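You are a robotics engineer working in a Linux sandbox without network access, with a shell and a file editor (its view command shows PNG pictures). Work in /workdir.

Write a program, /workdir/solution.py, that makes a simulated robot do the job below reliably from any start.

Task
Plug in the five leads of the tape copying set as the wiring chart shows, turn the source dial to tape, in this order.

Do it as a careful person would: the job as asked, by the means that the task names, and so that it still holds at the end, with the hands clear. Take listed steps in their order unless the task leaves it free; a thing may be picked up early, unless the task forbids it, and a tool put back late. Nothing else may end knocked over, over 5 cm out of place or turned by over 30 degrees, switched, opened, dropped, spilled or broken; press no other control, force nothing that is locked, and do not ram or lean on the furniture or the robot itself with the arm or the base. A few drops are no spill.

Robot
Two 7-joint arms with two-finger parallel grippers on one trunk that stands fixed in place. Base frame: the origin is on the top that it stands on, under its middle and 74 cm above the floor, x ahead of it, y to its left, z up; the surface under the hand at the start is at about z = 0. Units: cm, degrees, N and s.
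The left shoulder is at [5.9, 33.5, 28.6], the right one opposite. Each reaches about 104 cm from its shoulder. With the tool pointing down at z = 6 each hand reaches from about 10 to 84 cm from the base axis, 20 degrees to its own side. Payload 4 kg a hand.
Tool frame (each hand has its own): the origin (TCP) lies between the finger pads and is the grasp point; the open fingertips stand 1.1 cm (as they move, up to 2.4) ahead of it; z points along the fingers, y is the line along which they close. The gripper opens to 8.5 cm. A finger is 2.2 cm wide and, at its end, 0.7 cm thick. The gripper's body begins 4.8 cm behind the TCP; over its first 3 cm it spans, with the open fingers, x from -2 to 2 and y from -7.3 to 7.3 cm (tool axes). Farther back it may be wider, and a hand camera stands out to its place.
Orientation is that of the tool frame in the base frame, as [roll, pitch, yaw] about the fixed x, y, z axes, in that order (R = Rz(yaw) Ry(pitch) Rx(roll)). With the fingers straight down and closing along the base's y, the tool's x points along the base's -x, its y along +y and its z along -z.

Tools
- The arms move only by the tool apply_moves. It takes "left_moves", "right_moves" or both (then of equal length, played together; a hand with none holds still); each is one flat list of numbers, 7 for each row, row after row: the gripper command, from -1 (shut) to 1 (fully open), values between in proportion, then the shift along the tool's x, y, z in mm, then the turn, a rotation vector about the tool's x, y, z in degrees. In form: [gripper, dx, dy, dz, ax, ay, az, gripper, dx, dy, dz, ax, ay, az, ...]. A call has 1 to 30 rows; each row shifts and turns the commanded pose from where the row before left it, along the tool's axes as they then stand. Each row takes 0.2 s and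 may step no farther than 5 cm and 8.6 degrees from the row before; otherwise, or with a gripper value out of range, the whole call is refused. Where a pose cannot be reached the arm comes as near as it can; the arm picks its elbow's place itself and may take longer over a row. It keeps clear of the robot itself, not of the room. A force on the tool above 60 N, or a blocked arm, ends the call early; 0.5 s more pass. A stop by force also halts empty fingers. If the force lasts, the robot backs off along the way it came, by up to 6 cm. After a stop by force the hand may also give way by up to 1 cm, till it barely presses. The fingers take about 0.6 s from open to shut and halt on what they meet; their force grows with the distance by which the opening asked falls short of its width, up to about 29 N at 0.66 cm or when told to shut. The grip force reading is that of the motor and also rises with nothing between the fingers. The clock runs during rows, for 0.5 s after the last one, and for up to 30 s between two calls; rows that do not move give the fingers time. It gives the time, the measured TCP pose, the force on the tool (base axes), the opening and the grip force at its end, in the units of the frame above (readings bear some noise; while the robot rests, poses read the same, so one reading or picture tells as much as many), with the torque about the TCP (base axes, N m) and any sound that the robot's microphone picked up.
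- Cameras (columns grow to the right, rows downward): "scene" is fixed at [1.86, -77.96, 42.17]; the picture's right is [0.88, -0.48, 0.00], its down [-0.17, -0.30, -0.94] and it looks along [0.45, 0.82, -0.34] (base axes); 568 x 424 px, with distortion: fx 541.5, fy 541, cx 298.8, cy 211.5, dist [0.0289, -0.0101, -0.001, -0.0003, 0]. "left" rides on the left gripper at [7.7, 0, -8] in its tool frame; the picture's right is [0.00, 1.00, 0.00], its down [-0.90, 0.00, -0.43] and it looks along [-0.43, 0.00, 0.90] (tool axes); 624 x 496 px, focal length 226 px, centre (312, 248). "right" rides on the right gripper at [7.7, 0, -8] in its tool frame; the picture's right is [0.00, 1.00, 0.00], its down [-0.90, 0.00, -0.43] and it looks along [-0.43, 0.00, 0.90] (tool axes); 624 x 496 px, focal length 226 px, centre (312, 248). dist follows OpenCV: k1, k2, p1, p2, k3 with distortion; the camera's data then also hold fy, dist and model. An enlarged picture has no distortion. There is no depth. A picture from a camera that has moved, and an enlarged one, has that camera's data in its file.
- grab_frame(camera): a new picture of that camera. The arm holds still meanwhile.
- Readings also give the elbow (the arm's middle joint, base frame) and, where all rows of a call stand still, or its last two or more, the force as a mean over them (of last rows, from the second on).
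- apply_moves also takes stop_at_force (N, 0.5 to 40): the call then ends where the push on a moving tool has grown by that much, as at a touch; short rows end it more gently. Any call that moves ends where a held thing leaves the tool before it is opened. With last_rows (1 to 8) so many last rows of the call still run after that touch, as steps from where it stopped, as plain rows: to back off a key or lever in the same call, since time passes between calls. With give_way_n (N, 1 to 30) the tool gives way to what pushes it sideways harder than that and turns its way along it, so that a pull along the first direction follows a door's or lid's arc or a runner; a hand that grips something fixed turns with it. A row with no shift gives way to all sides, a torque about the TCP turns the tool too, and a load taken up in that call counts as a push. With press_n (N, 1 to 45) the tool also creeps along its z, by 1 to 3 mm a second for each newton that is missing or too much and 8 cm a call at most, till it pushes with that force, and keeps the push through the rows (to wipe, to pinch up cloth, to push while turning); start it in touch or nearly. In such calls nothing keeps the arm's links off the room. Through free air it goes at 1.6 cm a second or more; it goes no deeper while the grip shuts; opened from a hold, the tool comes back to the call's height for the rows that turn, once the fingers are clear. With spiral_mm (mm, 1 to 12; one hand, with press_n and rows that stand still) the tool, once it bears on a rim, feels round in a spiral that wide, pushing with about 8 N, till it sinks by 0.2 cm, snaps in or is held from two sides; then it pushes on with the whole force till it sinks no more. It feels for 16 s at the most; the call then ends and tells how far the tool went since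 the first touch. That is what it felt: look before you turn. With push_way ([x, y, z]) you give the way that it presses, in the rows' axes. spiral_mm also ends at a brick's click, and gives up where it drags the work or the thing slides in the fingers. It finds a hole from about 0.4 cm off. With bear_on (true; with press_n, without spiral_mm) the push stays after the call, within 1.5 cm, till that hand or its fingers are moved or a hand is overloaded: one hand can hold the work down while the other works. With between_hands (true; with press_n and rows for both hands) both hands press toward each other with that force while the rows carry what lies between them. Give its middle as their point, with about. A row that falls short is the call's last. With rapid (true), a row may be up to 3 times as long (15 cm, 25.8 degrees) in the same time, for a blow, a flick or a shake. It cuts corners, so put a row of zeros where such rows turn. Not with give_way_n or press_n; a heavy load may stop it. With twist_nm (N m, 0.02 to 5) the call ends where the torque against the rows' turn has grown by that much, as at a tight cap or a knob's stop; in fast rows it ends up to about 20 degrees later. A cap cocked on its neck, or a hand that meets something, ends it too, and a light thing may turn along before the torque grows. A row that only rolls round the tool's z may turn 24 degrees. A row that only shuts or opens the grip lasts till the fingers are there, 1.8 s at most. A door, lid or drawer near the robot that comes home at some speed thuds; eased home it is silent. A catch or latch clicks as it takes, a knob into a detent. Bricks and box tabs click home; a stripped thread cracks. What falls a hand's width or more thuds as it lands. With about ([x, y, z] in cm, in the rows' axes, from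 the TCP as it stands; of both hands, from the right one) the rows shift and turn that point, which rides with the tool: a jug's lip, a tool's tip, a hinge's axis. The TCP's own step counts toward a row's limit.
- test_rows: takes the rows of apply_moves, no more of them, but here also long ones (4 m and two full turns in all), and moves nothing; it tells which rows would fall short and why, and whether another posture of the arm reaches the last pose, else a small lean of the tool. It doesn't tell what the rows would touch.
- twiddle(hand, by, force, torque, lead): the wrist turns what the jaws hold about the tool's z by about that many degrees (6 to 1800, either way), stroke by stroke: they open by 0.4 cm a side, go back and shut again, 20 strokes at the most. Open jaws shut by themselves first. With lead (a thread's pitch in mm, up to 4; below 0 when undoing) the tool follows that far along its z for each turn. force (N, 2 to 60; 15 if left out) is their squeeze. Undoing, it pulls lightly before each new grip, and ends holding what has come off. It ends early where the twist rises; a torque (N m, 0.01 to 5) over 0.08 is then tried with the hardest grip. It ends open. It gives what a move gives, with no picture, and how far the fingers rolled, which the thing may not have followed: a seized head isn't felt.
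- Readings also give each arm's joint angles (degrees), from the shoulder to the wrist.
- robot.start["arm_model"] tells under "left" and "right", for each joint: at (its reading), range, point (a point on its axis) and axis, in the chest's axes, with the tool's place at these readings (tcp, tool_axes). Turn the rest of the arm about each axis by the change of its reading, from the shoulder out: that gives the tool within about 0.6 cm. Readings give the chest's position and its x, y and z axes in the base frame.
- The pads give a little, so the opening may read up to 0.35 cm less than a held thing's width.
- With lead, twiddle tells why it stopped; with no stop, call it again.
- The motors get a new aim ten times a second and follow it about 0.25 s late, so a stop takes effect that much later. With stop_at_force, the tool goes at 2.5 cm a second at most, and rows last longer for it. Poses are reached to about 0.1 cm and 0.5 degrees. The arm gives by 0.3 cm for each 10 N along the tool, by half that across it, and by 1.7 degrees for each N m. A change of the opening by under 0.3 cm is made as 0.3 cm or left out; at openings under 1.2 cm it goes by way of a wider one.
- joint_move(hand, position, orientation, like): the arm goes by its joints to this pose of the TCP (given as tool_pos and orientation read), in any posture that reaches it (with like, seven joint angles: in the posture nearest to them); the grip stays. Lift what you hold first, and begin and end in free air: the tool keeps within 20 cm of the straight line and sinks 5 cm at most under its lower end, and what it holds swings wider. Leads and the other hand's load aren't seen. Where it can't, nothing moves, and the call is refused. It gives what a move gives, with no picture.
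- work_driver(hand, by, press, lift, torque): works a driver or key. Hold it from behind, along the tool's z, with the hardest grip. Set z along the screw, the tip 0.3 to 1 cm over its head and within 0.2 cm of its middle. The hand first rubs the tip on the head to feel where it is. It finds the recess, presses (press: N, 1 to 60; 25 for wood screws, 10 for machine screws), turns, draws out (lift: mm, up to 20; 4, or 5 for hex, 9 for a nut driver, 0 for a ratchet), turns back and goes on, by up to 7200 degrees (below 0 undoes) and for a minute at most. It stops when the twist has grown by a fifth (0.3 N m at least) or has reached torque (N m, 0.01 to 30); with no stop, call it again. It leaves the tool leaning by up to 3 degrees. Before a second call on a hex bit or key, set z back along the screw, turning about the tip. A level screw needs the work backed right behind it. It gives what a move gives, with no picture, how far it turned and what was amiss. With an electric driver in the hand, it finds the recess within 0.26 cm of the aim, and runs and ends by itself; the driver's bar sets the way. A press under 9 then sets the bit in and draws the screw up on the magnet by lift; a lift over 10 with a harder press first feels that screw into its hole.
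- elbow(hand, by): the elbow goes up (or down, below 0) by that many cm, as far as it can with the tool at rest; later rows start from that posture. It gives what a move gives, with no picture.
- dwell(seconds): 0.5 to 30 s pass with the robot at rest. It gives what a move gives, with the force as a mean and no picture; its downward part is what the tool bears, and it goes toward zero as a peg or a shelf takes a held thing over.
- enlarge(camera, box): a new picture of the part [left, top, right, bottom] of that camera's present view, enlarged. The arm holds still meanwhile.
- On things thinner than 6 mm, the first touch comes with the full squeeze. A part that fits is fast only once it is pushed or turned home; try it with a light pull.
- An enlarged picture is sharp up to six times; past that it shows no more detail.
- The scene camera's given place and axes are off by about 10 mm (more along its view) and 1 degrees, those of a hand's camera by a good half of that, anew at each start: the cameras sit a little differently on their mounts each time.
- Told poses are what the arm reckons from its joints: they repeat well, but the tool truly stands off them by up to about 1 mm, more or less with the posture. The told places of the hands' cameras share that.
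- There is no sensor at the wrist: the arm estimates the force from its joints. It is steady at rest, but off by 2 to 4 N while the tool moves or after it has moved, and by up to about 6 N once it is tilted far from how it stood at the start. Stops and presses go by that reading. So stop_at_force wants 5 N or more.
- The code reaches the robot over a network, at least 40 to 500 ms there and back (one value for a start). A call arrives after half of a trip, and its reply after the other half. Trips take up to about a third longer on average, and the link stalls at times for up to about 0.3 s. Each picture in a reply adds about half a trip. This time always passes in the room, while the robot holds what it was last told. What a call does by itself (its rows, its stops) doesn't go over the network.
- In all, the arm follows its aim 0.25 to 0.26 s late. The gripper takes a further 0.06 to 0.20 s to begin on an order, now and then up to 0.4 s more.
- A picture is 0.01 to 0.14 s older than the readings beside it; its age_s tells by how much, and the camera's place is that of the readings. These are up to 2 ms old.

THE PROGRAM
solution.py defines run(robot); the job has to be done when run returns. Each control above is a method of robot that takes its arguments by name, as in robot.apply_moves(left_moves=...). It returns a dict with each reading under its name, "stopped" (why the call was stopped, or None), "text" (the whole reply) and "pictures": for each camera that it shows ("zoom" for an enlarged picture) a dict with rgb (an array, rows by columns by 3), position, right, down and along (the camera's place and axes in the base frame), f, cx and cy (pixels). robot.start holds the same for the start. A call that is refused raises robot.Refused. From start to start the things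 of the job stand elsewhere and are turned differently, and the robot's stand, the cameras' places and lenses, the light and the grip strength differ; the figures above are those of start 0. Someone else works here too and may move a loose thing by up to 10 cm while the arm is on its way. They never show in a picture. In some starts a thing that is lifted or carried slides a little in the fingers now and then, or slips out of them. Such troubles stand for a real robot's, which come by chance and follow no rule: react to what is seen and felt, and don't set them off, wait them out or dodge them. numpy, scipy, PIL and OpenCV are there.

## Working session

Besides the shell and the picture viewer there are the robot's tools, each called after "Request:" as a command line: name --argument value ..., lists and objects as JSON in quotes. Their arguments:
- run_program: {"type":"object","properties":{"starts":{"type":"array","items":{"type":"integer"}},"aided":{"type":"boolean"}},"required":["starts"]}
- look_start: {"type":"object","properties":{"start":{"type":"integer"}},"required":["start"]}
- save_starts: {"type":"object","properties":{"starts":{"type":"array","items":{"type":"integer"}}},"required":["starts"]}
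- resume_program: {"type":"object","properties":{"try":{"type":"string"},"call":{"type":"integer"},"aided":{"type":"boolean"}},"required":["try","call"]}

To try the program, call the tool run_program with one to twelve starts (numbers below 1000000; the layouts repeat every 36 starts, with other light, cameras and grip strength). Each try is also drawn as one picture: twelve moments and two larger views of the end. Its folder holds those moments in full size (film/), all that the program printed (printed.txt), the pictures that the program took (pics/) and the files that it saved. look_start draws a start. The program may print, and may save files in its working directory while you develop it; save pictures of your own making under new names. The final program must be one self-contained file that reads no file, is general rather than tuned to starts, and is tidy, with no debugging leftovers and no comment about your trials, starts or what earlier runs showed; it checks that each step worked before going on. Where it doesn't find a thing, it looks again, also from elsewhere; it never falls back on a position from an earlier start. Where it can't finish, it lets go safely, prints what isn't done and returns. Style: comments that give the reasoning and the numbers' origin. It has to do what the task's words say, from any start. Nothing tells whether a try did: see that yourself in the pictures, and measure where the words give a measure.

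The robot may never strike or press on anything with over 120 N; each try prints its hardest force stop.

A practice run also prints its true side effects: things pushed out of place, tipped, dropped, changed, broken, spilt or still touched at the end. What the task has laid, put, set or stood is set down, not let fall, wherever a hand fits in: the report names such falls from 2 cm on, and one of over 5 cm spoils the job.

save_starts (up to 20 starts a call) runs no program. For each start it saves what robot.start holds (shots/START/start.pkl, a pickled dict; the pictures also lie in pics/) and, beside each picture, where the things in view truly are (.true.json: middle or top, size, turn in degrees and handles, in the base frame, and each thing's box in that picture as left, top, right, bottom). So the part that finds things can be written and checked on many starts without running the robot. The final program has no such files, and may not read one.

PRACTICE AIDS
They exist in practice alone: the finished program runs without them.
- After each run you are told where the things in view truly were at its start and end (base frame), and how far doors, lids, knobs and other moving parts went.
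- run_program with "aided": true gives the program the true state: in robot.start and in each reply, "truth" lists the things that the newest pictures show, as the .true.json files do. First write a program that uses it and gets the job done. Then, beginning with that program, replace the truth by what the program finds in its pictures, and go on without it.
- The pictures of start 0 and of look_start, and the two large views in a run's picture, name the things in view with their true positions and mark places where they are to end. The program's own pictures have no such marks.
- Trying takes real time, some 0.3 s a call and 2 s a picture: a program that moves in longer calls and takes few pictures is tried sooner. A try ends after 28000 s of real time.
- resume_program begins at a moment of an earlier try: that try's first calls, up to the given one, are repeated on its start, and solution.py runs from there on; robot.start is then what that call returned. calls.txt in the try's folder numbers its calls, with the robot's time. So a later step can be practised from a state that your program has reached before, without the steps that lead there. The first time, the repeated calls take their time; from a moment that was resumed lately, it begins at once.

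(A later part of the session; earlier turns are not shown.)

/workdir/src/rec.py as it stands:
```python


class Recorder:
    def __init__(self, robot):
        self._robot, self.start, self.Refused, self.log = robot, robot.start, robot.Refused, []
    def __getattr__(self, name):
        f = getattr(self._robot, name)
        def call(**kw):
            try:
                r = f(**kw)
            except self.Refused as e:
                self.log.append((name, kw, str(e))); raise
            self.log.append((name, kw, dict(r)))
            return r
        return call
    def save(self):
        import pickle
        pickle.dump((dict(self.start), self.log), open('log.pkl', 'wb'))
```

```bash
cd /workdir && ls src && wc -l src/* && cat mk.sh && cat src/a_*.py
```

```text
a_base.py
b_arm.py
c_calib.py
d_devices.py
e_leads.py
f_grip.py
g_job.py
rec.py
x_collect.py
x_dev.py
x_hang.py
x_probe.py
x_push.py
x_reach.py
   76 src/a_base.py
  203 src/b_arm.py
   50 src/c_calib.py
  162 src/d_devices.py
  182 src/e_leads.py
   70 src/f_grip.py
  693 src/g_job.py
   18 src/rec.py
   22 src/x_collect.py
   36 src/x_dev.py
   17 src/x_hang.py
   27 src/x_probe.py
   27 src/x_push.py
   18 src/x_reach.py
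 1601 total
#!/bin/sh
cd /workdir && cat src/[a-m]_*.py src/rec.py src/${1:-x_dev}.py > solution.py && python3 -m py_compile solution.py
import collections
import contextlib
import dataclasses
import itertools
from dataclasses import dataclass

import cv2
import numpy as np
from scipy.optimize import least_squares
from scipy.spatial.transform import Rotation

UP = np.array([0.0, 0.0, 1.0])


class Trouble(Exception):
    """A step did not come out as planned."""


class Unreachable(Trouble):
    """An arm cannot get where it is wanted; nothing has been touched."""


def heading(yaw):
    """The level unit vector that points yaw degrees left of straight ahead."""
    return np.array([np.cos(np.radians(yaw)), np.sin(np.radians(yaw)), 0.0])


def wrapped(angle):
    return (angle + 180.0) % 360.0 - 180.0


def turned(degrees):
    """The rotation matrix of a rotation vector."""
    return Rotation.from_rotvec(degrees, degrees=True).as_matrix()


def tool_axes(yaw, tilt=0.0, roll=0.0):
    """The tool with its fingers down, leaning forward by tilt, its camera behind it as seen along yaw."""
    return turned([0, 0, yaw]) @ turned([roll, 0, 0]) @ turned([0, -tilt, 0]) @ np.diag([-1.0, 1.0, -1.0])


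def yaw_and_tilt(axes):
    yaw = np.degrees(np.arctan2(-axes[0, 1], axes[1, 1]))
    return yaw, np.degrees(np.arctan2(axes[:, 2] @ heading(yaw), -axes[2, 2]))


class View:
    """A picture with the pose of its camera, corrected by mount (shift in cm and turn in degrees, camera axes)."""

    def __init__(self, picture, mount):
        self.picture = picture
        self.rgb = np.ascontiguousarray(picture["rgb"], dtype=np.uint8)
        told = Rotation.from_matrix(np.stack([picture[k] for k in ("right", "down", "along")], 1)).as_matrix()
        self.eye = np.asarray(picture["position"], float) + told @ mount[:3]
        self.axes = told @ turned(mount[3:])
        self.f = picture["f"]
        self.centre = np.array([picture["cx"], picture["cy"]]) - 0.5  # OpenCV counts from a pixel's middle

    def project(self, points):
        local = (np.asarray(points, float) - self.eye) @ self.axes
        return local[..., :2] / np.maximum(local[..., 2:], 1e-3) * self.f + self.centre

    def rays(self, pixels):
        flat = (np.asarray(pixels, float) - self.centre) / self.f
        rays = np.concatenate([flat, np.ones_like(flat[..., :1])], -1) @ self.axes.T
        return rays / np.linalg.norm(rays, axis=-1, keepdims=True)

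    def sees(self, points, margin=2):
        pixels = self.project(points)
        return np.all((pixels > margin) & (pixels < np.array(self.rgb.shape[1::-1]) - 1 - margin), axis=-1)

    def sample(self, points, image=None):
        """The picture's values at a two-dimensional array of points."""
        pixels = np.clip(self.project(points), -1e4, 1e4).astype(np.float32)
        image = self.rgb.astype(np.float32) if image is None else image
        return cv2.remap(image, pixels[..., 0], pixels[..., 1], cv2.INTER_LINEAR, borderMode=cv2.BORDER_REPLICATE)
```

```bash
cd /workdir && cat src/e_*.py
```

```text
# ---------------------------------------------------------------- the leads on the table

BODY = 2.6  # length of a plug's body; its strain relief adds RELIEF behind
RELIEF = 1.1


@dataclass
class Lead:
    colour: str
    ends: tuple  # the (device, socket) pairs that the wiring chart joins with it
    tint: tuple  # log(red / green) and log(blue / green) of its plastic, less those of the table's wood
    berth: float  # how far left of the row's middle it is laid to be out of the way of the leads before it
    width: float = 1.2  # of a plug's body
    height: float = 1.2
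    pin: float = 1.4  # length of the metal part

    @property
    def round(self):
        return self.width == self.height


LEADS = (
    Lead("white", (("cassette player", "PLAY L"), ("audio converter", "IN L")), (-0.16, 0.30), -12),
    Lead("red", (("cassette player", "PLAY R"), ("audio converter", "IN R")), (0.68, 0.25), 30),
    Lead("yellow", (("battery pack", "9V OUT"), ("cassette player", "9V IN")), (0.0, -0.56), 53, pin=0.9),
    Lead("blue", (("audio converter", "DATA"), ("disk drive", "DATA")), (-0.53, 0.82), -30, 1.7, 1.0, 0.9),
    Lead("green", (("audio converter", "SPKR"), ("small speaker", "IN")), (-0.73, -0.10), -53))
SOCKETS = [(lead, end) for lead in LEADS for end in lead.ends]


@dataclass(eq=False)
class Plug:
    """A loose plug: the middle of its body's front, the way that it points and by how much its nose dips."""
    lead: Lead
    front: np.ndarray
    yaw: float
    likeness: float = 0.0
    dip: float = 0.0

    def at(self, ahead, left=0.0):
        return self.front + np.asarray(ahead)[..., None] * heading(self.yaw) + np.asarray(left)[..., None] * heading(self.yaw + 90)


def triangulate(lead, sightings):
    """A lying plug in space, from two (eye, plug as drawn on the table's map) pairs taken from either side of it.

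    A bent cord lifts a plug's tail by up to 25 degrees, and a plug may lie on another cord."""
    rays = [(eye, (plug.at(-BODY / 2) - eye) / np.linalg.norm(plug.at(-BODY / 2) - eye)) for eye, plug in sightings]
    across = [np.eye(3) - np.outer(ray, ray) for _, ray in rays]
    middle = np.linalg.solve(sum(across), sum(part @ eye for part, (eye, _) in zip(across, rays)))
    axis = np.cross(*(np.cross(ray, heading(plug.yaw)) for (_, ray), (_, plug) in zip(rays, sightings)))
    axis *= np.sign(axis @ heading(sightings[0][1].yaw)) / np.linalg.norm(axis)
    yaw, dip = np.degrees([np.arctan2(axis[1], axis[0]), -np.arcsin(axis[2])])
    note('stereo', middle, 'dip %.1f' % dip, 'apart %.0f' % np.degrees(np.arccos(rays[0][1] @ rays[1][1])), [round(plug.likeness, 2) for _, plug in sightings])
    dip *= abs(dip) > 3  # less is within the error of the measurement
    sin, cos = np.sin(np.radians(dip)), np.cos(np.radians(dip))
    # The height at which it rests on the table, by a rounded rim or by its pin's point, is surer than the measured one.
    resting = max(lead.height / 2 * cos + (BODY / 2 - 0.1) * abs(sin), 0.08 + (BODY / 2 + lead.pin) * sin)
    if middle[2] < resting + 0.3:
        middle[2] = resting
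    return Plug(lead, middle + BODY / 2 * (cos * heading(yaw) - sin * UP), yaw, 1.0, dip)


def patch(ahead, left, cell=0.1):
    """The (ahead, left) pairs of a rectangle's points."""
    axes = [np.linspace(*span, max(2, round((span[1] - span[0]) / cell) + 1)) for span in (ahead, left)]
    return np.stack(np.meshgrid(*axes, indexing="ij"), -1).reshape(-1, 2)


class TableMap:
    """The table from above, at the height of a lying plug's axis, with each cell's share of each lead's colour."""

    def __init__(self, views, x_range, y_range, cell, hidden=(), height=0.6):
        self.cell, self.origin = cell, np.array([x_range[0], y_range[0]])
        grid = np.meshgrid(np.arange(*x_range, cell), np.arange(*y_range, cell), indexing="ij")
        points = np.stack([*grid, np.full_like(grid[0], height)], -1)
        self.rgb, nearest = np.zeros(points.shape, np.uint8), np.full(points.shape[:2], np.inf)
        self.open = np.zeros(points.shape[:2], bool)
        self.share = {lead.colour: np.zeros(points.shape[:2], np.float32) for lead in LEADS}
        for view in views:
            seen = view.sees(points)
            shapes = np.zeros(view.rgb.shape[:2], np.uint8)
            for corners in hidden:
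                cv2.fillConvexPoly(shapes, cv2.convexHull(view.project(corners).clip(-2e4, 2e4).astype(np.int32)), 1)
            table = seen & (view.sample(points, shapes) == 0)
            off_middle = np.linalg.norm(view.project(points) - view.project(points[seen].mean(0)), axis=-1) if seen.any() else np.inf
            better = table & (off_middle < nearest)
            if not better.any():
                continue
            rgb = view.sample(points, view.rgb)
            for colour, share in self.colour_shares(rgb, table).items():
                self.share[colour][better] = share[better]
            self.rgb[better], nearest[better] = rgb[better], off_middle[better]
            self.open |= better

    def colour_shares(self, rgb, table):
        """Colours are taken relative to the wood nearby, which cancels the light and the camera's cast."""
        filled = np.where(table[..., None], rgb, np.median(rgb[table], axis=0)).astype(np.uint8)
        small = cv2.resize(filled, None, fx=self.cell / 0.2, fy=self.cell / 0.2, interpolation=cv2.INTER_AREA)
        wood = cv2.resize(cv2.medianBlur(small, 27), rgb.shape[1::-1])
        ratio = np.log((cv2.GaussianBlur(filled.astype(np.float32), (0, 0), 0.6) + 4) / (wood + np.float32(4)))
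        tint, light = ratio[..., (0, 2)] - ratio[..., 1:2], ratio[..., 1]
        shares = {}
        for lead in LEADS:
            own = np.array(lead.tint, np.float32)
            share = tint @ own / (own @ own)
            agreement = tint @ own / (np.linalg.norm(tint, axis=-1) * np.linalg.norm(own) + 1e-6)
            shares[lead.colour] = np.clip((share - 0.2) / 0.5, 0, 1) * np.clip((agreement - 0.8) / 0.1, 0, 1)
        # White, blue and bare metal have the same tint against wood; white is the light one, blue the strong one.
        shares["white"] *= np.clip((light + 0.08) / 0.12, 0, 1) * (1 - shares["blue"])
        shares["blue"] *= np.clip((tint[..., 1] - 0.35) / 0.15, 0, 1)
        return shares

    def value(self, image, points):
        """A map's values at points; zero outside of it."""
        cells = ((np.asarray(points)[..., :2] - self.origin) / self.cell).astype(np.float32)
        rows = cells.reshape(-1, cells.shape[-2], 2)
        return cv2.remap(image.astype(np.float32, copy=False), rows[..., 1], rows[..., 0], cv2.INTER_LINEAR).reshape(cells.shape[:-1])

    def plug_likeness(self, lead, middles, yaws):
        """How much like a plug, up to 1, the lead's colour lies about each of these middles of a body."""
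        half, end = lead.width / 2, BODY / 2
        sides = np.concatenate([patch((-end, end), (half + 0.05, half + 0.35)),
                                patch((-end - RELIEF, -end - 0.1), (0.5, half + 0.2))])
        parts = ((patch((-end + 0.05, end - 0.05), (-half + 0.05, half - 0.05)), 0.7),
                 (patch((-end - RELIEF - 0.3, -end), (-0.15, 0.15)), 0.3),
                 (np.concatenate([sides, sides * (1, -1)]), -0.6),
                 (patch((end + 0.05, end + 0.9), (-half, half)), -0.4))
        cos, sin = np.cos(np.radians(yaws))[:, None], np.sin(np.radians(yaws))[:, None]
        total = 0
        for flat, weight in parts:
            offsets = np.stack([flat[:, 0] * cos - flat[:, 1] * sin, flat[:, 0] * sin + flat[:, 1] * cos], -1)
            total = total + weight * self.value(self.share[lead.colour], middles[:, None] + offsets).mean(1)
        return total

    def crowding(self, plug, behind):
        """From 0 to 1, how much cord lies across the plug's pin or where the fingers go, so far behind its front."""
        half = plug.lead.width / 2
        beside = patch((-behind - 1.35, -behind + 1.35), (half + 0.25, half + 1.3))
        flat = np.concatenate([beside, beside * (1, -1), patch((0.3, plug.lead.pin + 0.2), (-half - 0.6, half + 0.6))])
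        cords = self.value(np.max(list(self.share.values()), axis=0), plug.at(flat[:, 0], flat[:, 1]))
        return float(np.clip((cords > 0.5).sum() * 0.01 / 0.4 - 0.1, 0, 1))

    def uppermost(self, plug):
        """The length of cord from a plug to where another cord first lies on it."""
        others = np.max([share for colour, share in self.share.items() if colour != plug.lead.colour], axis=0)
        own = self.share[plug.lead.colour]
        _, parts = cv2.connectedComponents(((own > 0.3) & (own > others)).astype(np.uint8))
        cell = np.round((plug.at(-BODY / 2)[:2] - self.origin) / self.cell).astype(int)
        part = parts[tuple(np.clip(cell, 0, np.array(parts.shape) - 1))]
        contours, _ = cv2.findContours(((parts == part) & (parts > 0)).astype(np.uint8), cv2.RETR_LIST, cv2.CHAIN_APPROX_NONE)
        return sum(cv2.arcLength(contour, True) for contour in contours) * self.cell / 2

    def fit_plug(self, lead, middle, yaw, reach, turn):
        """The likeliest plug whose body lies within reach of that middle and within turn of that yaw."""
        pose = np.array([*middle[:2], yaw])
        for reach, turn, step in ((reach, turn, 12.0), (0.3, 12, 3.0), (0.1, 3, 0.75)):
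            shifts = np.linspace(-reach, reach, max(7, round(reach / 0.15) + 1))
            poses = pose + np.array(list(itertools.product(shifts, shifts, np.arange(-turn, turn + 0.1, step))))
            scores = self.plug_likeness(lead, poses[:, :2], poses[:, 2])
            pose = poses[scores.argmax()]
        return Plug(lead, np.array([*pose[:2], lead.height / 2]) + BODY / 2 * heading(pose[2]), wrapped(pose[2]), float(scores.max()))

    def plugs(self, lead, least=0.45):
        """The lead's plugs that show in the map, the clearest first."""
        thick = cv2.GaussianBlur(self.share[lead.colour], (0, 0), 0.4 / self.cell)
        found = []
        while thick.max() > 0.48 and len(found) < 6:  # a cord alone comes to 0.4
            peak = np.array(np.unravel_index(thick.argmax(), thick.shape))
            found.append(self.fit_plug(lead, self.origin + peak * self.cell, 0.0, 0.9, 180))
            for centre in (peak, (found[-1].at(-BODY / 2)[:2] - self.origin) / self.cell):
                cv2.circle(thick, (round(centre[1]), round(centre[0])), round(1.2 / self.cell), 0, -1)
        kept = []
        for plug in sorted(found, key=lambda plug: -plug.likeness):
            # A plug's tail can pass for a second, fainter plug: none may overlap a clearer one.
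            spine = plug.at(np.linspace(-BODY, 0, 6))[:, None]
            if plug.likeness > least and all(
                    np.linalg.norm(spine - other.at(np.linspace(-BODY - RELIEF, 0, 12)), axis=-1).min() > 0.8 for other in kept):
                kept.append(plug)
        return kept
```

```bash
cd /workdir && sed -n 1,360p src/g_job.py
```

```text
# ---------------------------------------------------------------- the job

CARRY = 5.0  # height of a carried plug's axis: over the plugged cords, and low in case it slips
STAGE = 9.0  # this far before a device, the camera sees a held plug against the wood
SNAG = 9.0  # a pull on a carried plug that would begin to drag a device
PRESSES = 5  # how often a started plug is pushed again
LIFTS = 3  # how often a lead is laid aside; each time its cord is bent further
HANGING = 44.0  # held by one plug at this height, a lead hangs clear of the table
LOOP = 21.0  # how far the loop of a plugged lead reaches out from the devices
TABLE = 64.0  # the table's ends are 69 from the middle of the row


@dataclass(eq=False)
class Plan:
    arm: Arm
    plug: Plug
    grip: Grip
    cost: float
    end: tuple = None


class Job:
    def __init__(self, robot):
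        readings = dict(robot.start)
        self.arms = [Arm(robot, name, readings) for name in ("left", "right")]
        self.arm = None
        self.devices = copying_set()
        self.settled = []  # the long devices, once they stand against the batten
        self.found_yaw = {}
        self.failed = []  # plans that came to nothing
        self.presses = collections.Counter()
        self.lifts = collections.Counter()
        self.spots = []  # where plugs have been laid afresh
        self.lies_at = {}  # for each lead, the y at which it was last seen or laid
        self.tries = 0  # how often the present step has failed; a repeated look is taken from elsewhere
        self.dial_set = False

    @property
    def placed(self):
        return [device for device in self.devices.values() if device.front is not None]

    @property
    def middle(self):
        """The middle of the row's front, on the table."""
        return (self.devices["cassette player"].front * 0.27 + self.devices["audio converter"].front * 0.73) * (1, 1, 0)

    def state(self, end):
        """True where the plug is home, False where it is only started, None where the socket is empty."""
        return self.devices[end[0]].plugged.get(end[1])

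    def take_over(self, arm):
        """One arm works at a time; the other stands out of its way."""
        if arm is not self.arm:
            if self.arm:
                self.arm.park()
            self.arm = None
            arm.jump(*HOME)
            self.arm = arm

    def arm_for(self, y):
        """The arm at work, unless that place lies well over on the other's side."""
        return self.arm if self.arm and self.arm.side * y > -10 else self.arms[int(y < 0)]

    def persist(self, step, *arguments):
        """Do a step, with up to six tries."""
        for self.tries in range(6):
            try:
                result = step(*arguments)
                self.tries = 0
                return result
            except Trouble as trouble:
                note('TROUBLE', step.__name__, trouble)
                self.let_go()
                last = trouble
        self.tries = 0
        raise last

    def let_go(self):
        """Lay down what the hand holds, open it and go up."""
        arm = self.arm
        if arm is None:
            return
        if arm.opening == 0 and arm.read("finger_gap") > 0.2:
            arm.push(-UP, max(0.1, arm.place[2] - TIP - 0.15), 7)
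        if arm.opening < 1:
            arm.set_opening(arm.read("finger_gap") + PLAY)
        if arm.place[2] < ABOVE - 6:
            arm.shift(6 * UP)

    # ------------------------------------------------------------ looking

    def calibrate(self):
        """Look at the devices' print from many sides and work out how the camera sits. Returns the views."""
        arm, side = self.arm, self.arm.side
        views = []
        for x, y, z, yaw, tilt, roll in ((45, 0, 24, 0, -10, 0), (42, -4, 24, 75, 0, 0), (35, -16, 18, 35, 30, 0),
                                         (34, -14, 24, 0, 20, 0), (36, -4, 18, 0, 20, -25), (36, -4, 17, 0, 45, 0),
                                         (36, 10, 19, -30, 25, 0), (34, 8, 24, 0, 20, 0)):
            arm.move(([x, side * y - 5, z + self.tries], tool_axes(side * yaw, tilt, side * roll)))
            views.append(arm.look())
        mount = fit_mount(views)
        if mount is None:
            raise Trouble(f"the {arm.name} camera could not be calibrated")
        arm.mount = mount
        return [View(view.picture, mount) for view in views[3::2]]

    def view_from(self, target, yaws, distance):
        """Bring the camera to look at a point from 40 degrees above or steeper, along the first of the yaws that it can."""
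        arm = self.arm
        if arm.opening < FULL_GAP:
            arm.set_opening(FULL_GAP)
        yaws = np.asarray(yaws) + (0, 12, -12)[self.tries % 3]
        for steep, farther, yaw, tilt in itertools.product(np.radians((40, 55)), (0, 4, 8), yaws, (20, 10, 0, 30, -10)):
            axes = tool_axes(yaw, tilt)
            eye = target + (distance + farther) * (np.sin(steep) * UP - np.cos(steep) * heading(yaw))
            pose = eye - axes @ CAMERA_AT, axes
            if arm.ease(pose) > 2 and clearance(pose, FULL_GAP, self.placed) > 2.0:
                if np.linalg.norm(arm.place - pose[0]) < 14 and arm.can(pose) and all(
                        clearance(((arm.place + pose[0]) / 2, tool), FULL_GAP, self.placed) > 1.5 for tool in (arm.axes, axes)):
                    return arm.move(pose)
                with contextlib.suppress(Unreachable):
                    return arm.travel(pose)
        raise Trouble(f"the {arm.name} camera cannot get a view of {np.round(target)}")

    def view_above(self, target, yaw):
        """Bring the camera as nearly straight above a point as the arm's reach allows."""
        arm = self.arm
        poses = []
        for tilt, height in itertools.product((0, 10, 20), (ABOVE + 3 * (self.tries % 2), ABOVE - 3)):
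            axes = tool_axes(yaw, tilt)
            poses.append(arm.reachable((target - axes @ CAMERA_AT) * (1, 1, 0) + height * UP, axes))
        for pose in sorted(poses, key=lambda pose: np.linalg.norm((arm.camera_pose(*pose)[0] - target)[:2]) // 2):
            if clearance(pose, arm.opening, self.placed) > 2.0:
                with contextlib.suppress(Unreachable):
                    return arm.travel(pose)
        raise Unreachable(f"the {arm.name} camera cannot get above {np.round(target)}")

    def find(self, device, guess):
        """Find a device within a hand's width of a guess."""
        views, way = [], np.sign(guess[1])
        for yaws in ((0, 15 * way), (30 * way, -20 * way)):
            self.view_from(guess, yaws, 30)
            views.append(self.arm.look(guess, 2 if self.tries < 2 else 1.3))
        spread = np.array([-1, 1]) * (9 + 2 * self.tries)
        likeness, front, yaw = find_device(views, device, guess[0] + spread, guess[1] + spread)
        if likeness < 0.4:
            raise Trouble(f"the {device.name} was not found")
        device.front, device.yaw = front, yaw

    def find_beside(self, device, neighbour, way):
        """Find a device that stands next to a known one, on its left (way 1) or its right (-1)."""
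        self.find(device, neighbour.front + way * ((device.size[0] + neighbour.size[0]) / 2 + 4) * heading(90))

    def measure(self, device, label, distance=18):
        """Bring a device's pose up to date, exactly at one of its sockets."""
        arm, spread = self.arm, np.array([-3.0, 3.0])
        for lost in (False, True):
            if lost:
                self.find(device, device.front)
            self.view_from(device.socket(label), device.yaw + np.array([0, 10, -10]) * arm.side, distance)
            likeness, front, yaw = find_device([arm.look(device.front, 1.6 if len(device.sockets) > 1 else 3)], device,
                                               device.front[0] + spread, device.front[1] + spread)
            if likeness > 0.33:
                break
        else:
            raise Trouble(f"the {device.name} was not found")
        device.front, device.yaw = front, yaw
        views = [arm.look(device.socket(label), 5)]
        self.view_from(device.socket(label), device.yaw + np.array([35, -35, 20, -20]) * arm.side, distance)
        views.append(arm.look(device.socket(label), 5))
        centre, yaw, share = fit_socket(views, label, device.socket(label), device.yaw)
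        note('socket', device.name, label, centre, 'yaw %.1f pattern %.1f like %.2f share %.2f' % (yaw, device.yaw, likeness, share))
        if share < 0.6:
            raise Trouble(f"the socket {label} of the {device.name} could not be made out")
        device.yaw = yaw
        device.front = device.front + (centre - device.socket(label)) * (1, 1, 0)

    def table_map(self, views, x_range, y_range, cell, height=0.6):
        hidden = [device.corners() for device in self.placed]
        box = np.array(list(itertools.product((-BODY - RELIEF, 0), (-1.5, 1.5), (-0.8, 0.8))))
        for device in self.placed:
            hidden += [device.socket(label) + box @ turned([0, 0, device.yaw]).T for label in device.plugged]
        return TableMap(views, x_range, y_range, cell, hidden, height)

    def survey(self, y):
        """A map of the table before the devices, for half a metre to either side of y."""
        self.take_over(self.arm_for(y))
        arm, x = self.arm, self.middle[0]
        arm.travel((np.array([x - 12 - 3 * (self.tries % 2), np.clip(y, -40, 40), 38.0]), tool_axes(0, -10)))
        y_range = np.clip([y - 50, y + 50], self.middle[1] - TABLE, self.middle[1] + TABLE)
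        return self.table_map([arm.look([x - 18, y + aside, 0], 2) for aside in (-22, 22)], (8, x + 14), y_range, 0.1)

    def loose_plugs(self, lead):
        """The lead's plugs that lie on the table, the left one first, and a map that shows them."""
        count = sum(self.state(end) is None for end in lead.ends)
        best = [], None
        for y in (self.lies_at.get(lead.colour, self.middle[1]), self.middle[1] + 30, self.middle[1] - 30):
            table = self.survey(y)
            best = max(best, (table.plugs(lead)[:count], table), key=lambda found: len(found[0]))
            if len(best[0]) == count:
                break
        plugs, table = best
        if not plugs:
            raise Trouble(f"no loose plug of the {lead.colour} lead is to be seen")
        for other in LEADS:
            seen = table.plugs(other, 0.6) if other.colour not in self.lies_at else []
            if seen:
                self.lies_at[other.colour] = np.mean([plug.front[1] for plug in seen])
        self.lies_at[lead.colour] = np.mean([plug.front[1] for plug in plugs])
        return sorted(plugs, key=lambda plug: -plug.at(-BODY - RELIEF)[1]), table

    def look_closely(self, plug, yaw):
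        """The plug as it lies now, seen from above and 10 cm to either side with the tool at this yaw."""
        lead, middle, sightings = plug.lead, plug.at(-BODY / 2), []
        for left in (10, -10, 0):
            with contextlib.suppress(Unreachable):
                self.view_above(plug.at(-BODY / 2, left) - 3 * heading(yaw), yaw)
                view = self.arm.look(middle, 4)
                table = self.table_map([view], middle[0] + np.array([-9, 9]), middle[1] + np.array([-9, 9]), 0.05, lead.height / 2)
                slope = abs((view.eye - middle) @ heading(plug.yaw + 90)) / view.eye[2]
                width = lead.width * np.hypot(1, slope) if lead.round else lead.width + lead.height * slope
                sightings += [(view.eye, seen) for seen in table.plugs(dataclasses.replace(lead, width=width))
                              if np.linalg.norm(seen.front - plug.front) < 1.8 and abs(wrapped(seen.yaw - plug.yaw)) < 30][:1]
            if len(sightings) == 2:
                if abs((sightings[0][0] - sightings[1][0]) @ heading(plug.yaw + 90)) > 7:
                    return triangulate(lead, sightings)
                break
        if not sightings:
            raise Trouble(f"the {lead.colour} plug is no longer where it was")
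        return dataclasses.replace(sightings[-1][1], lead=lead)

    def plug_in_socket(self, lead, end):
        """The plug that sticks in a socket, seen from above; None where there is none."""
        device = self.devices[end[0]]
        socket, ahead = device.socket(end[1]), heading(device.yaw)
        self.take_over(self.arm_for(socket[1]))
        self.view_above(socket - 3 * ahead, device.yaw)
        table = TableMap([self.arm.look(socket - 2 * ahead, 5)], socket[0] + np.array([-9, 4]), socket[1] + np.array([-6, 6]),
                         0.05, [other.corners(SOCKET_Z) for other in self.placed], SOCKET_Z)
        plug = table.fit_plug(lead, socket - BODY / 2 * ahead, device.yaw, 2.4, 12)
        note('in socket', end, ((socket - plug.front) @ turned([0, 0, device.yaw]))[:2], 'yaw %.1f like %.2f' % (plug.yaw - device.yaw, plug.likeness))
        return dataclasses.replace(plug, front=np.array([*plug.front[:2], SOCKET_Z])) if plug.likeness > 0.3 else None

    # ------------------------------------------------------------ planning

    def takes(self, plug, table, tilts, behinds=(GRIP,), turns=(0,)):
        """The ways in which an arm could take a plug where it lies. Those that have failed there before cost more."""
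        failed = [plan for plan in self.failed if np.linalg.norm(plan.plug.front - plug.front) < 1]
        for arm, tilt, behind, turn in itertools.product(self.arms, tilts, behinds, turns):
            grip = Grip.from_table(plug, tilt, behind, turn)
            pose = grip.pose(plug.front, plug.yaw)
            if arm.ease(pose) > 0.5 and clearance(pose, plug.lead.width + PLAY, self.placed) > 0.5:
                cost = 2 / arm.ease(pose) + 0.1 * (arm is not self.arm) + 0.3 * bool(turn) + abs(behind - GRIP) \
                    + 3 * table.crowding(plug, behind) \
                    + sum(1 + (plan.arm is arm) + (plan.grip == grip) + (plan.grip.behind == behind) for plan in failed) / 2
                yield Plan(arm, plug, grip, cost)

    def can_put(self, plan, front, yaw):
        """Whether the plan's arm can bring its plug to that pose without passing the end of joint 7's travel."""
        take, put = plan.grip.pose(plan.plug.front, plan.plug.yaw), plan.grip.pose(front, yaw)
        return plan.arm.ease(put) > 0.5 and abs(plan.arm.stretch(*take)[2] - plan.arm.stretch(*put)[2]) < 180 \
            and clearance(put, plan.plug.lead.width + PLAY, self.placed) > 0.3

    def insertions(self, plug, table, end):
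        """The plans by which a plug could go from where it lies into that socket."""
        device = self.devices[end[0]]
        socket, ahead = device.socket(end[1]), heading(device.yaw)
        for plan in self.takes(plug, table, (0, 3, 6, 9, 12, 15, 18)):
            ease = plan.arm.ease(*(plan.grip.pose(socket + way * ahead, device.yaw) for way in (-2.5, 0.5)))
            if ease > 0.5 and self.can_put(plan, socket, device.yaw):
                yield dataclasses.replace(plan, end=end, cost=plan.cost + 2 / ease + abs(plan.grip.tilt - 9) / 20)

    # ------------------------------------------------------------ handling things

    def nudge(self, device, left, slant=0.0, distance=5.0):
        """Push on a device's front with the shut fingers, so far left of its middle. Returns how far it went."""
        arm, ahead, way = self.arm, heading(device.yaw), heading(device.yaw + slant)
        touch, axes = Grip(10, 0.5, FINGER).pose(device.front + left * heading(device.yaw + 90), device.yaw)
        run_up = 1.0 / (way @ ahead)
        place = touch - run_up * way
        arm.travel((place + 4 * UP, axes), (place, axes), (place + 3 * way, axes))
        if arm.opening > 0:
            arm.set_opening(0.0)
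        arm.move((place, axes), step=1.0, stop_at_force=10)
        arm.push(way, run_up + distance, 24)  # the devices slide at 9 to 22 N
        gone = (arm.place - touch) @ way
        note('nudged', device.name, 'at %.1f slant %.0f gone %.1f' % (left, slant, gone))
        arm.play(arm.rows([(arm.place - 1.2 * ahead, axes), (arm.place - 1.2 * ahead + 4 * UP, axes)]))
        return gone

    def stand_off(self, device):
        """How far a device stands before the line of the settled ones, and by how many degrees it is turned from it."""
        line = max(self.settled, key=lambda other: other.front[0])
        # No device is turned by more than 26 degrees from how it was found.
        goal = np.clip(line.yaw, *(self.found_yaw.setdefault(device, device.yaw) + np.array([-26, 26])))
        return (line.front - device.front) @ heading(line.yaw), device.yaw - goal

    def settle(self, device, label):
        """Slide a device squarely against the batten behind it, which then holds it against the push of a plug.

        A device that touches the batten with one corner only would swing round under that push and jam the plug."""
        width = device.size[0]
        for rounds in range(6):
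            self.measure(device, label, 18 if device in self.settled else 24)
            if rounds and width > 10 and device not in self.settled:
                self.settled.append(device)
            gap, skew = self.stand_off(device) if self.settled else (np.inf, device.yaw)
            side = np.copysign(1, skew)  # the side that is further from the batten
            if device.plugged or rounds == 5 or (gap < 0.6 and abs(skew) < 2):
                return
            if width > 10:
                # 5.9 cm from the middle is between two sockets, and there a push leaves the other end about where it is.
                gone = [self.nudge(device, 5.9 * side * way) for way in (1, -1, 1)]
                device.front = device.front + np.mean(gone[1:]) * heading(device.yaw)
                continue
            if gap > 0.4 + width / 2 * np.sin(np.radians(abs(skew))):
                device.front = device.front + self.nudge(device, 0.0) * heading(device.yaw)
            if abs(skew) >= 2:
                # Pushed near a front corner, the box turns about a point 6 cm back on its other side; the finger follows.
                turn, lever = np.clip(skew, -12, 12), width - 1.3
                slant = side * np.degrees(np.arctan2(6, lever)) - turn / 2
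                gone = self.nudge(device, side * (width / 2 - 1.3), slant, np.hypot(6, lever) * np.radians(abs(turn)) + 0.5)
                device.front = device.front + 0.8 * gone * heading(device.yaw + slant)
                device.yaw -= turn

    def pick_up(self, plan, route):
        """Look at a plan's plug from near by and shut the fingers on it. Returns the plug and the grip as it came out.

        route gives, for a plug and a grip, the poses that are to follow; nothing is taken unless they are in reach."""
        self.take_over(plan.arm)
        arm = plan.arm
        self.failed.append(plan)  # until it has worked
        plug = self.look_closely(plan.plug, plan.plug.yaw + plan.grip.turn)
        note('plug', plug.front, 'yaw %.0f dip %.0f' % (plug.yaw, plug.dip))
        grip = Grip.from_table(plug, plan.grip.tilt, plan.grip.behind, plan.grip.turn)
        place, axes = grip.pose(plug.front, plug.yaw, plug.dip)
        arm.set_opening(plug.lead.width + PLAY)
        arm.travel((place + 2.5 * UP, axes), (place, axes), *route(plug, grip))
        arm.play(arm.rows([(place, axes)], step=0.5), stop_at_force=10)
        high = arm.place[2] - place[2]
        # Only a plug that is to go into a socket must be held just so; any other may come with a cord.
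        if high > (0.2 if plan.end else 0.45):
            raise Trouble(f"the fingers met something {high:.1f} cm above the table")
        arm.set_opening(0.0)
        gap = arm.read("finger_gap")
        note('picked gap %.2f high %.2f grip %.1f' % (gap, high, arm.read('grasp_force')))
        if abs(gap - plug.lead.width) > (0.22 if plan.end else 0.55):
            arm.set_opening(max(gap, plug.lead.width) + PLAY)
            raise Trouble(f"the fingers shut on {gap:.1f} cm, which is not a {plug.lead.colour} plug")
        return plug, dataclasses.replace(grip, drop=grip.drop - (high + arm.place[2] - place[2]) / 2)

    def carry_way(self, plug, grip, front, yaw):
        """Poses that lift a lying plug and take it there, with the tool as upright as the reach allows."""
        start = plug.front * (1, 1, 0) + CARRY * UP
        turn, upright = wrapped(yaw - plug.yaw), grip.tilt * np.cos(np.radians(grip.turn))
        poses = [grip.pose(start, plug.yaw, plug.dip)]
        for share in np.linspace(0, 1, 5)[1:]:
            choices = [grip.pose(start + share * (front - start), plug.yaw + share * turn, upright + lean)
```

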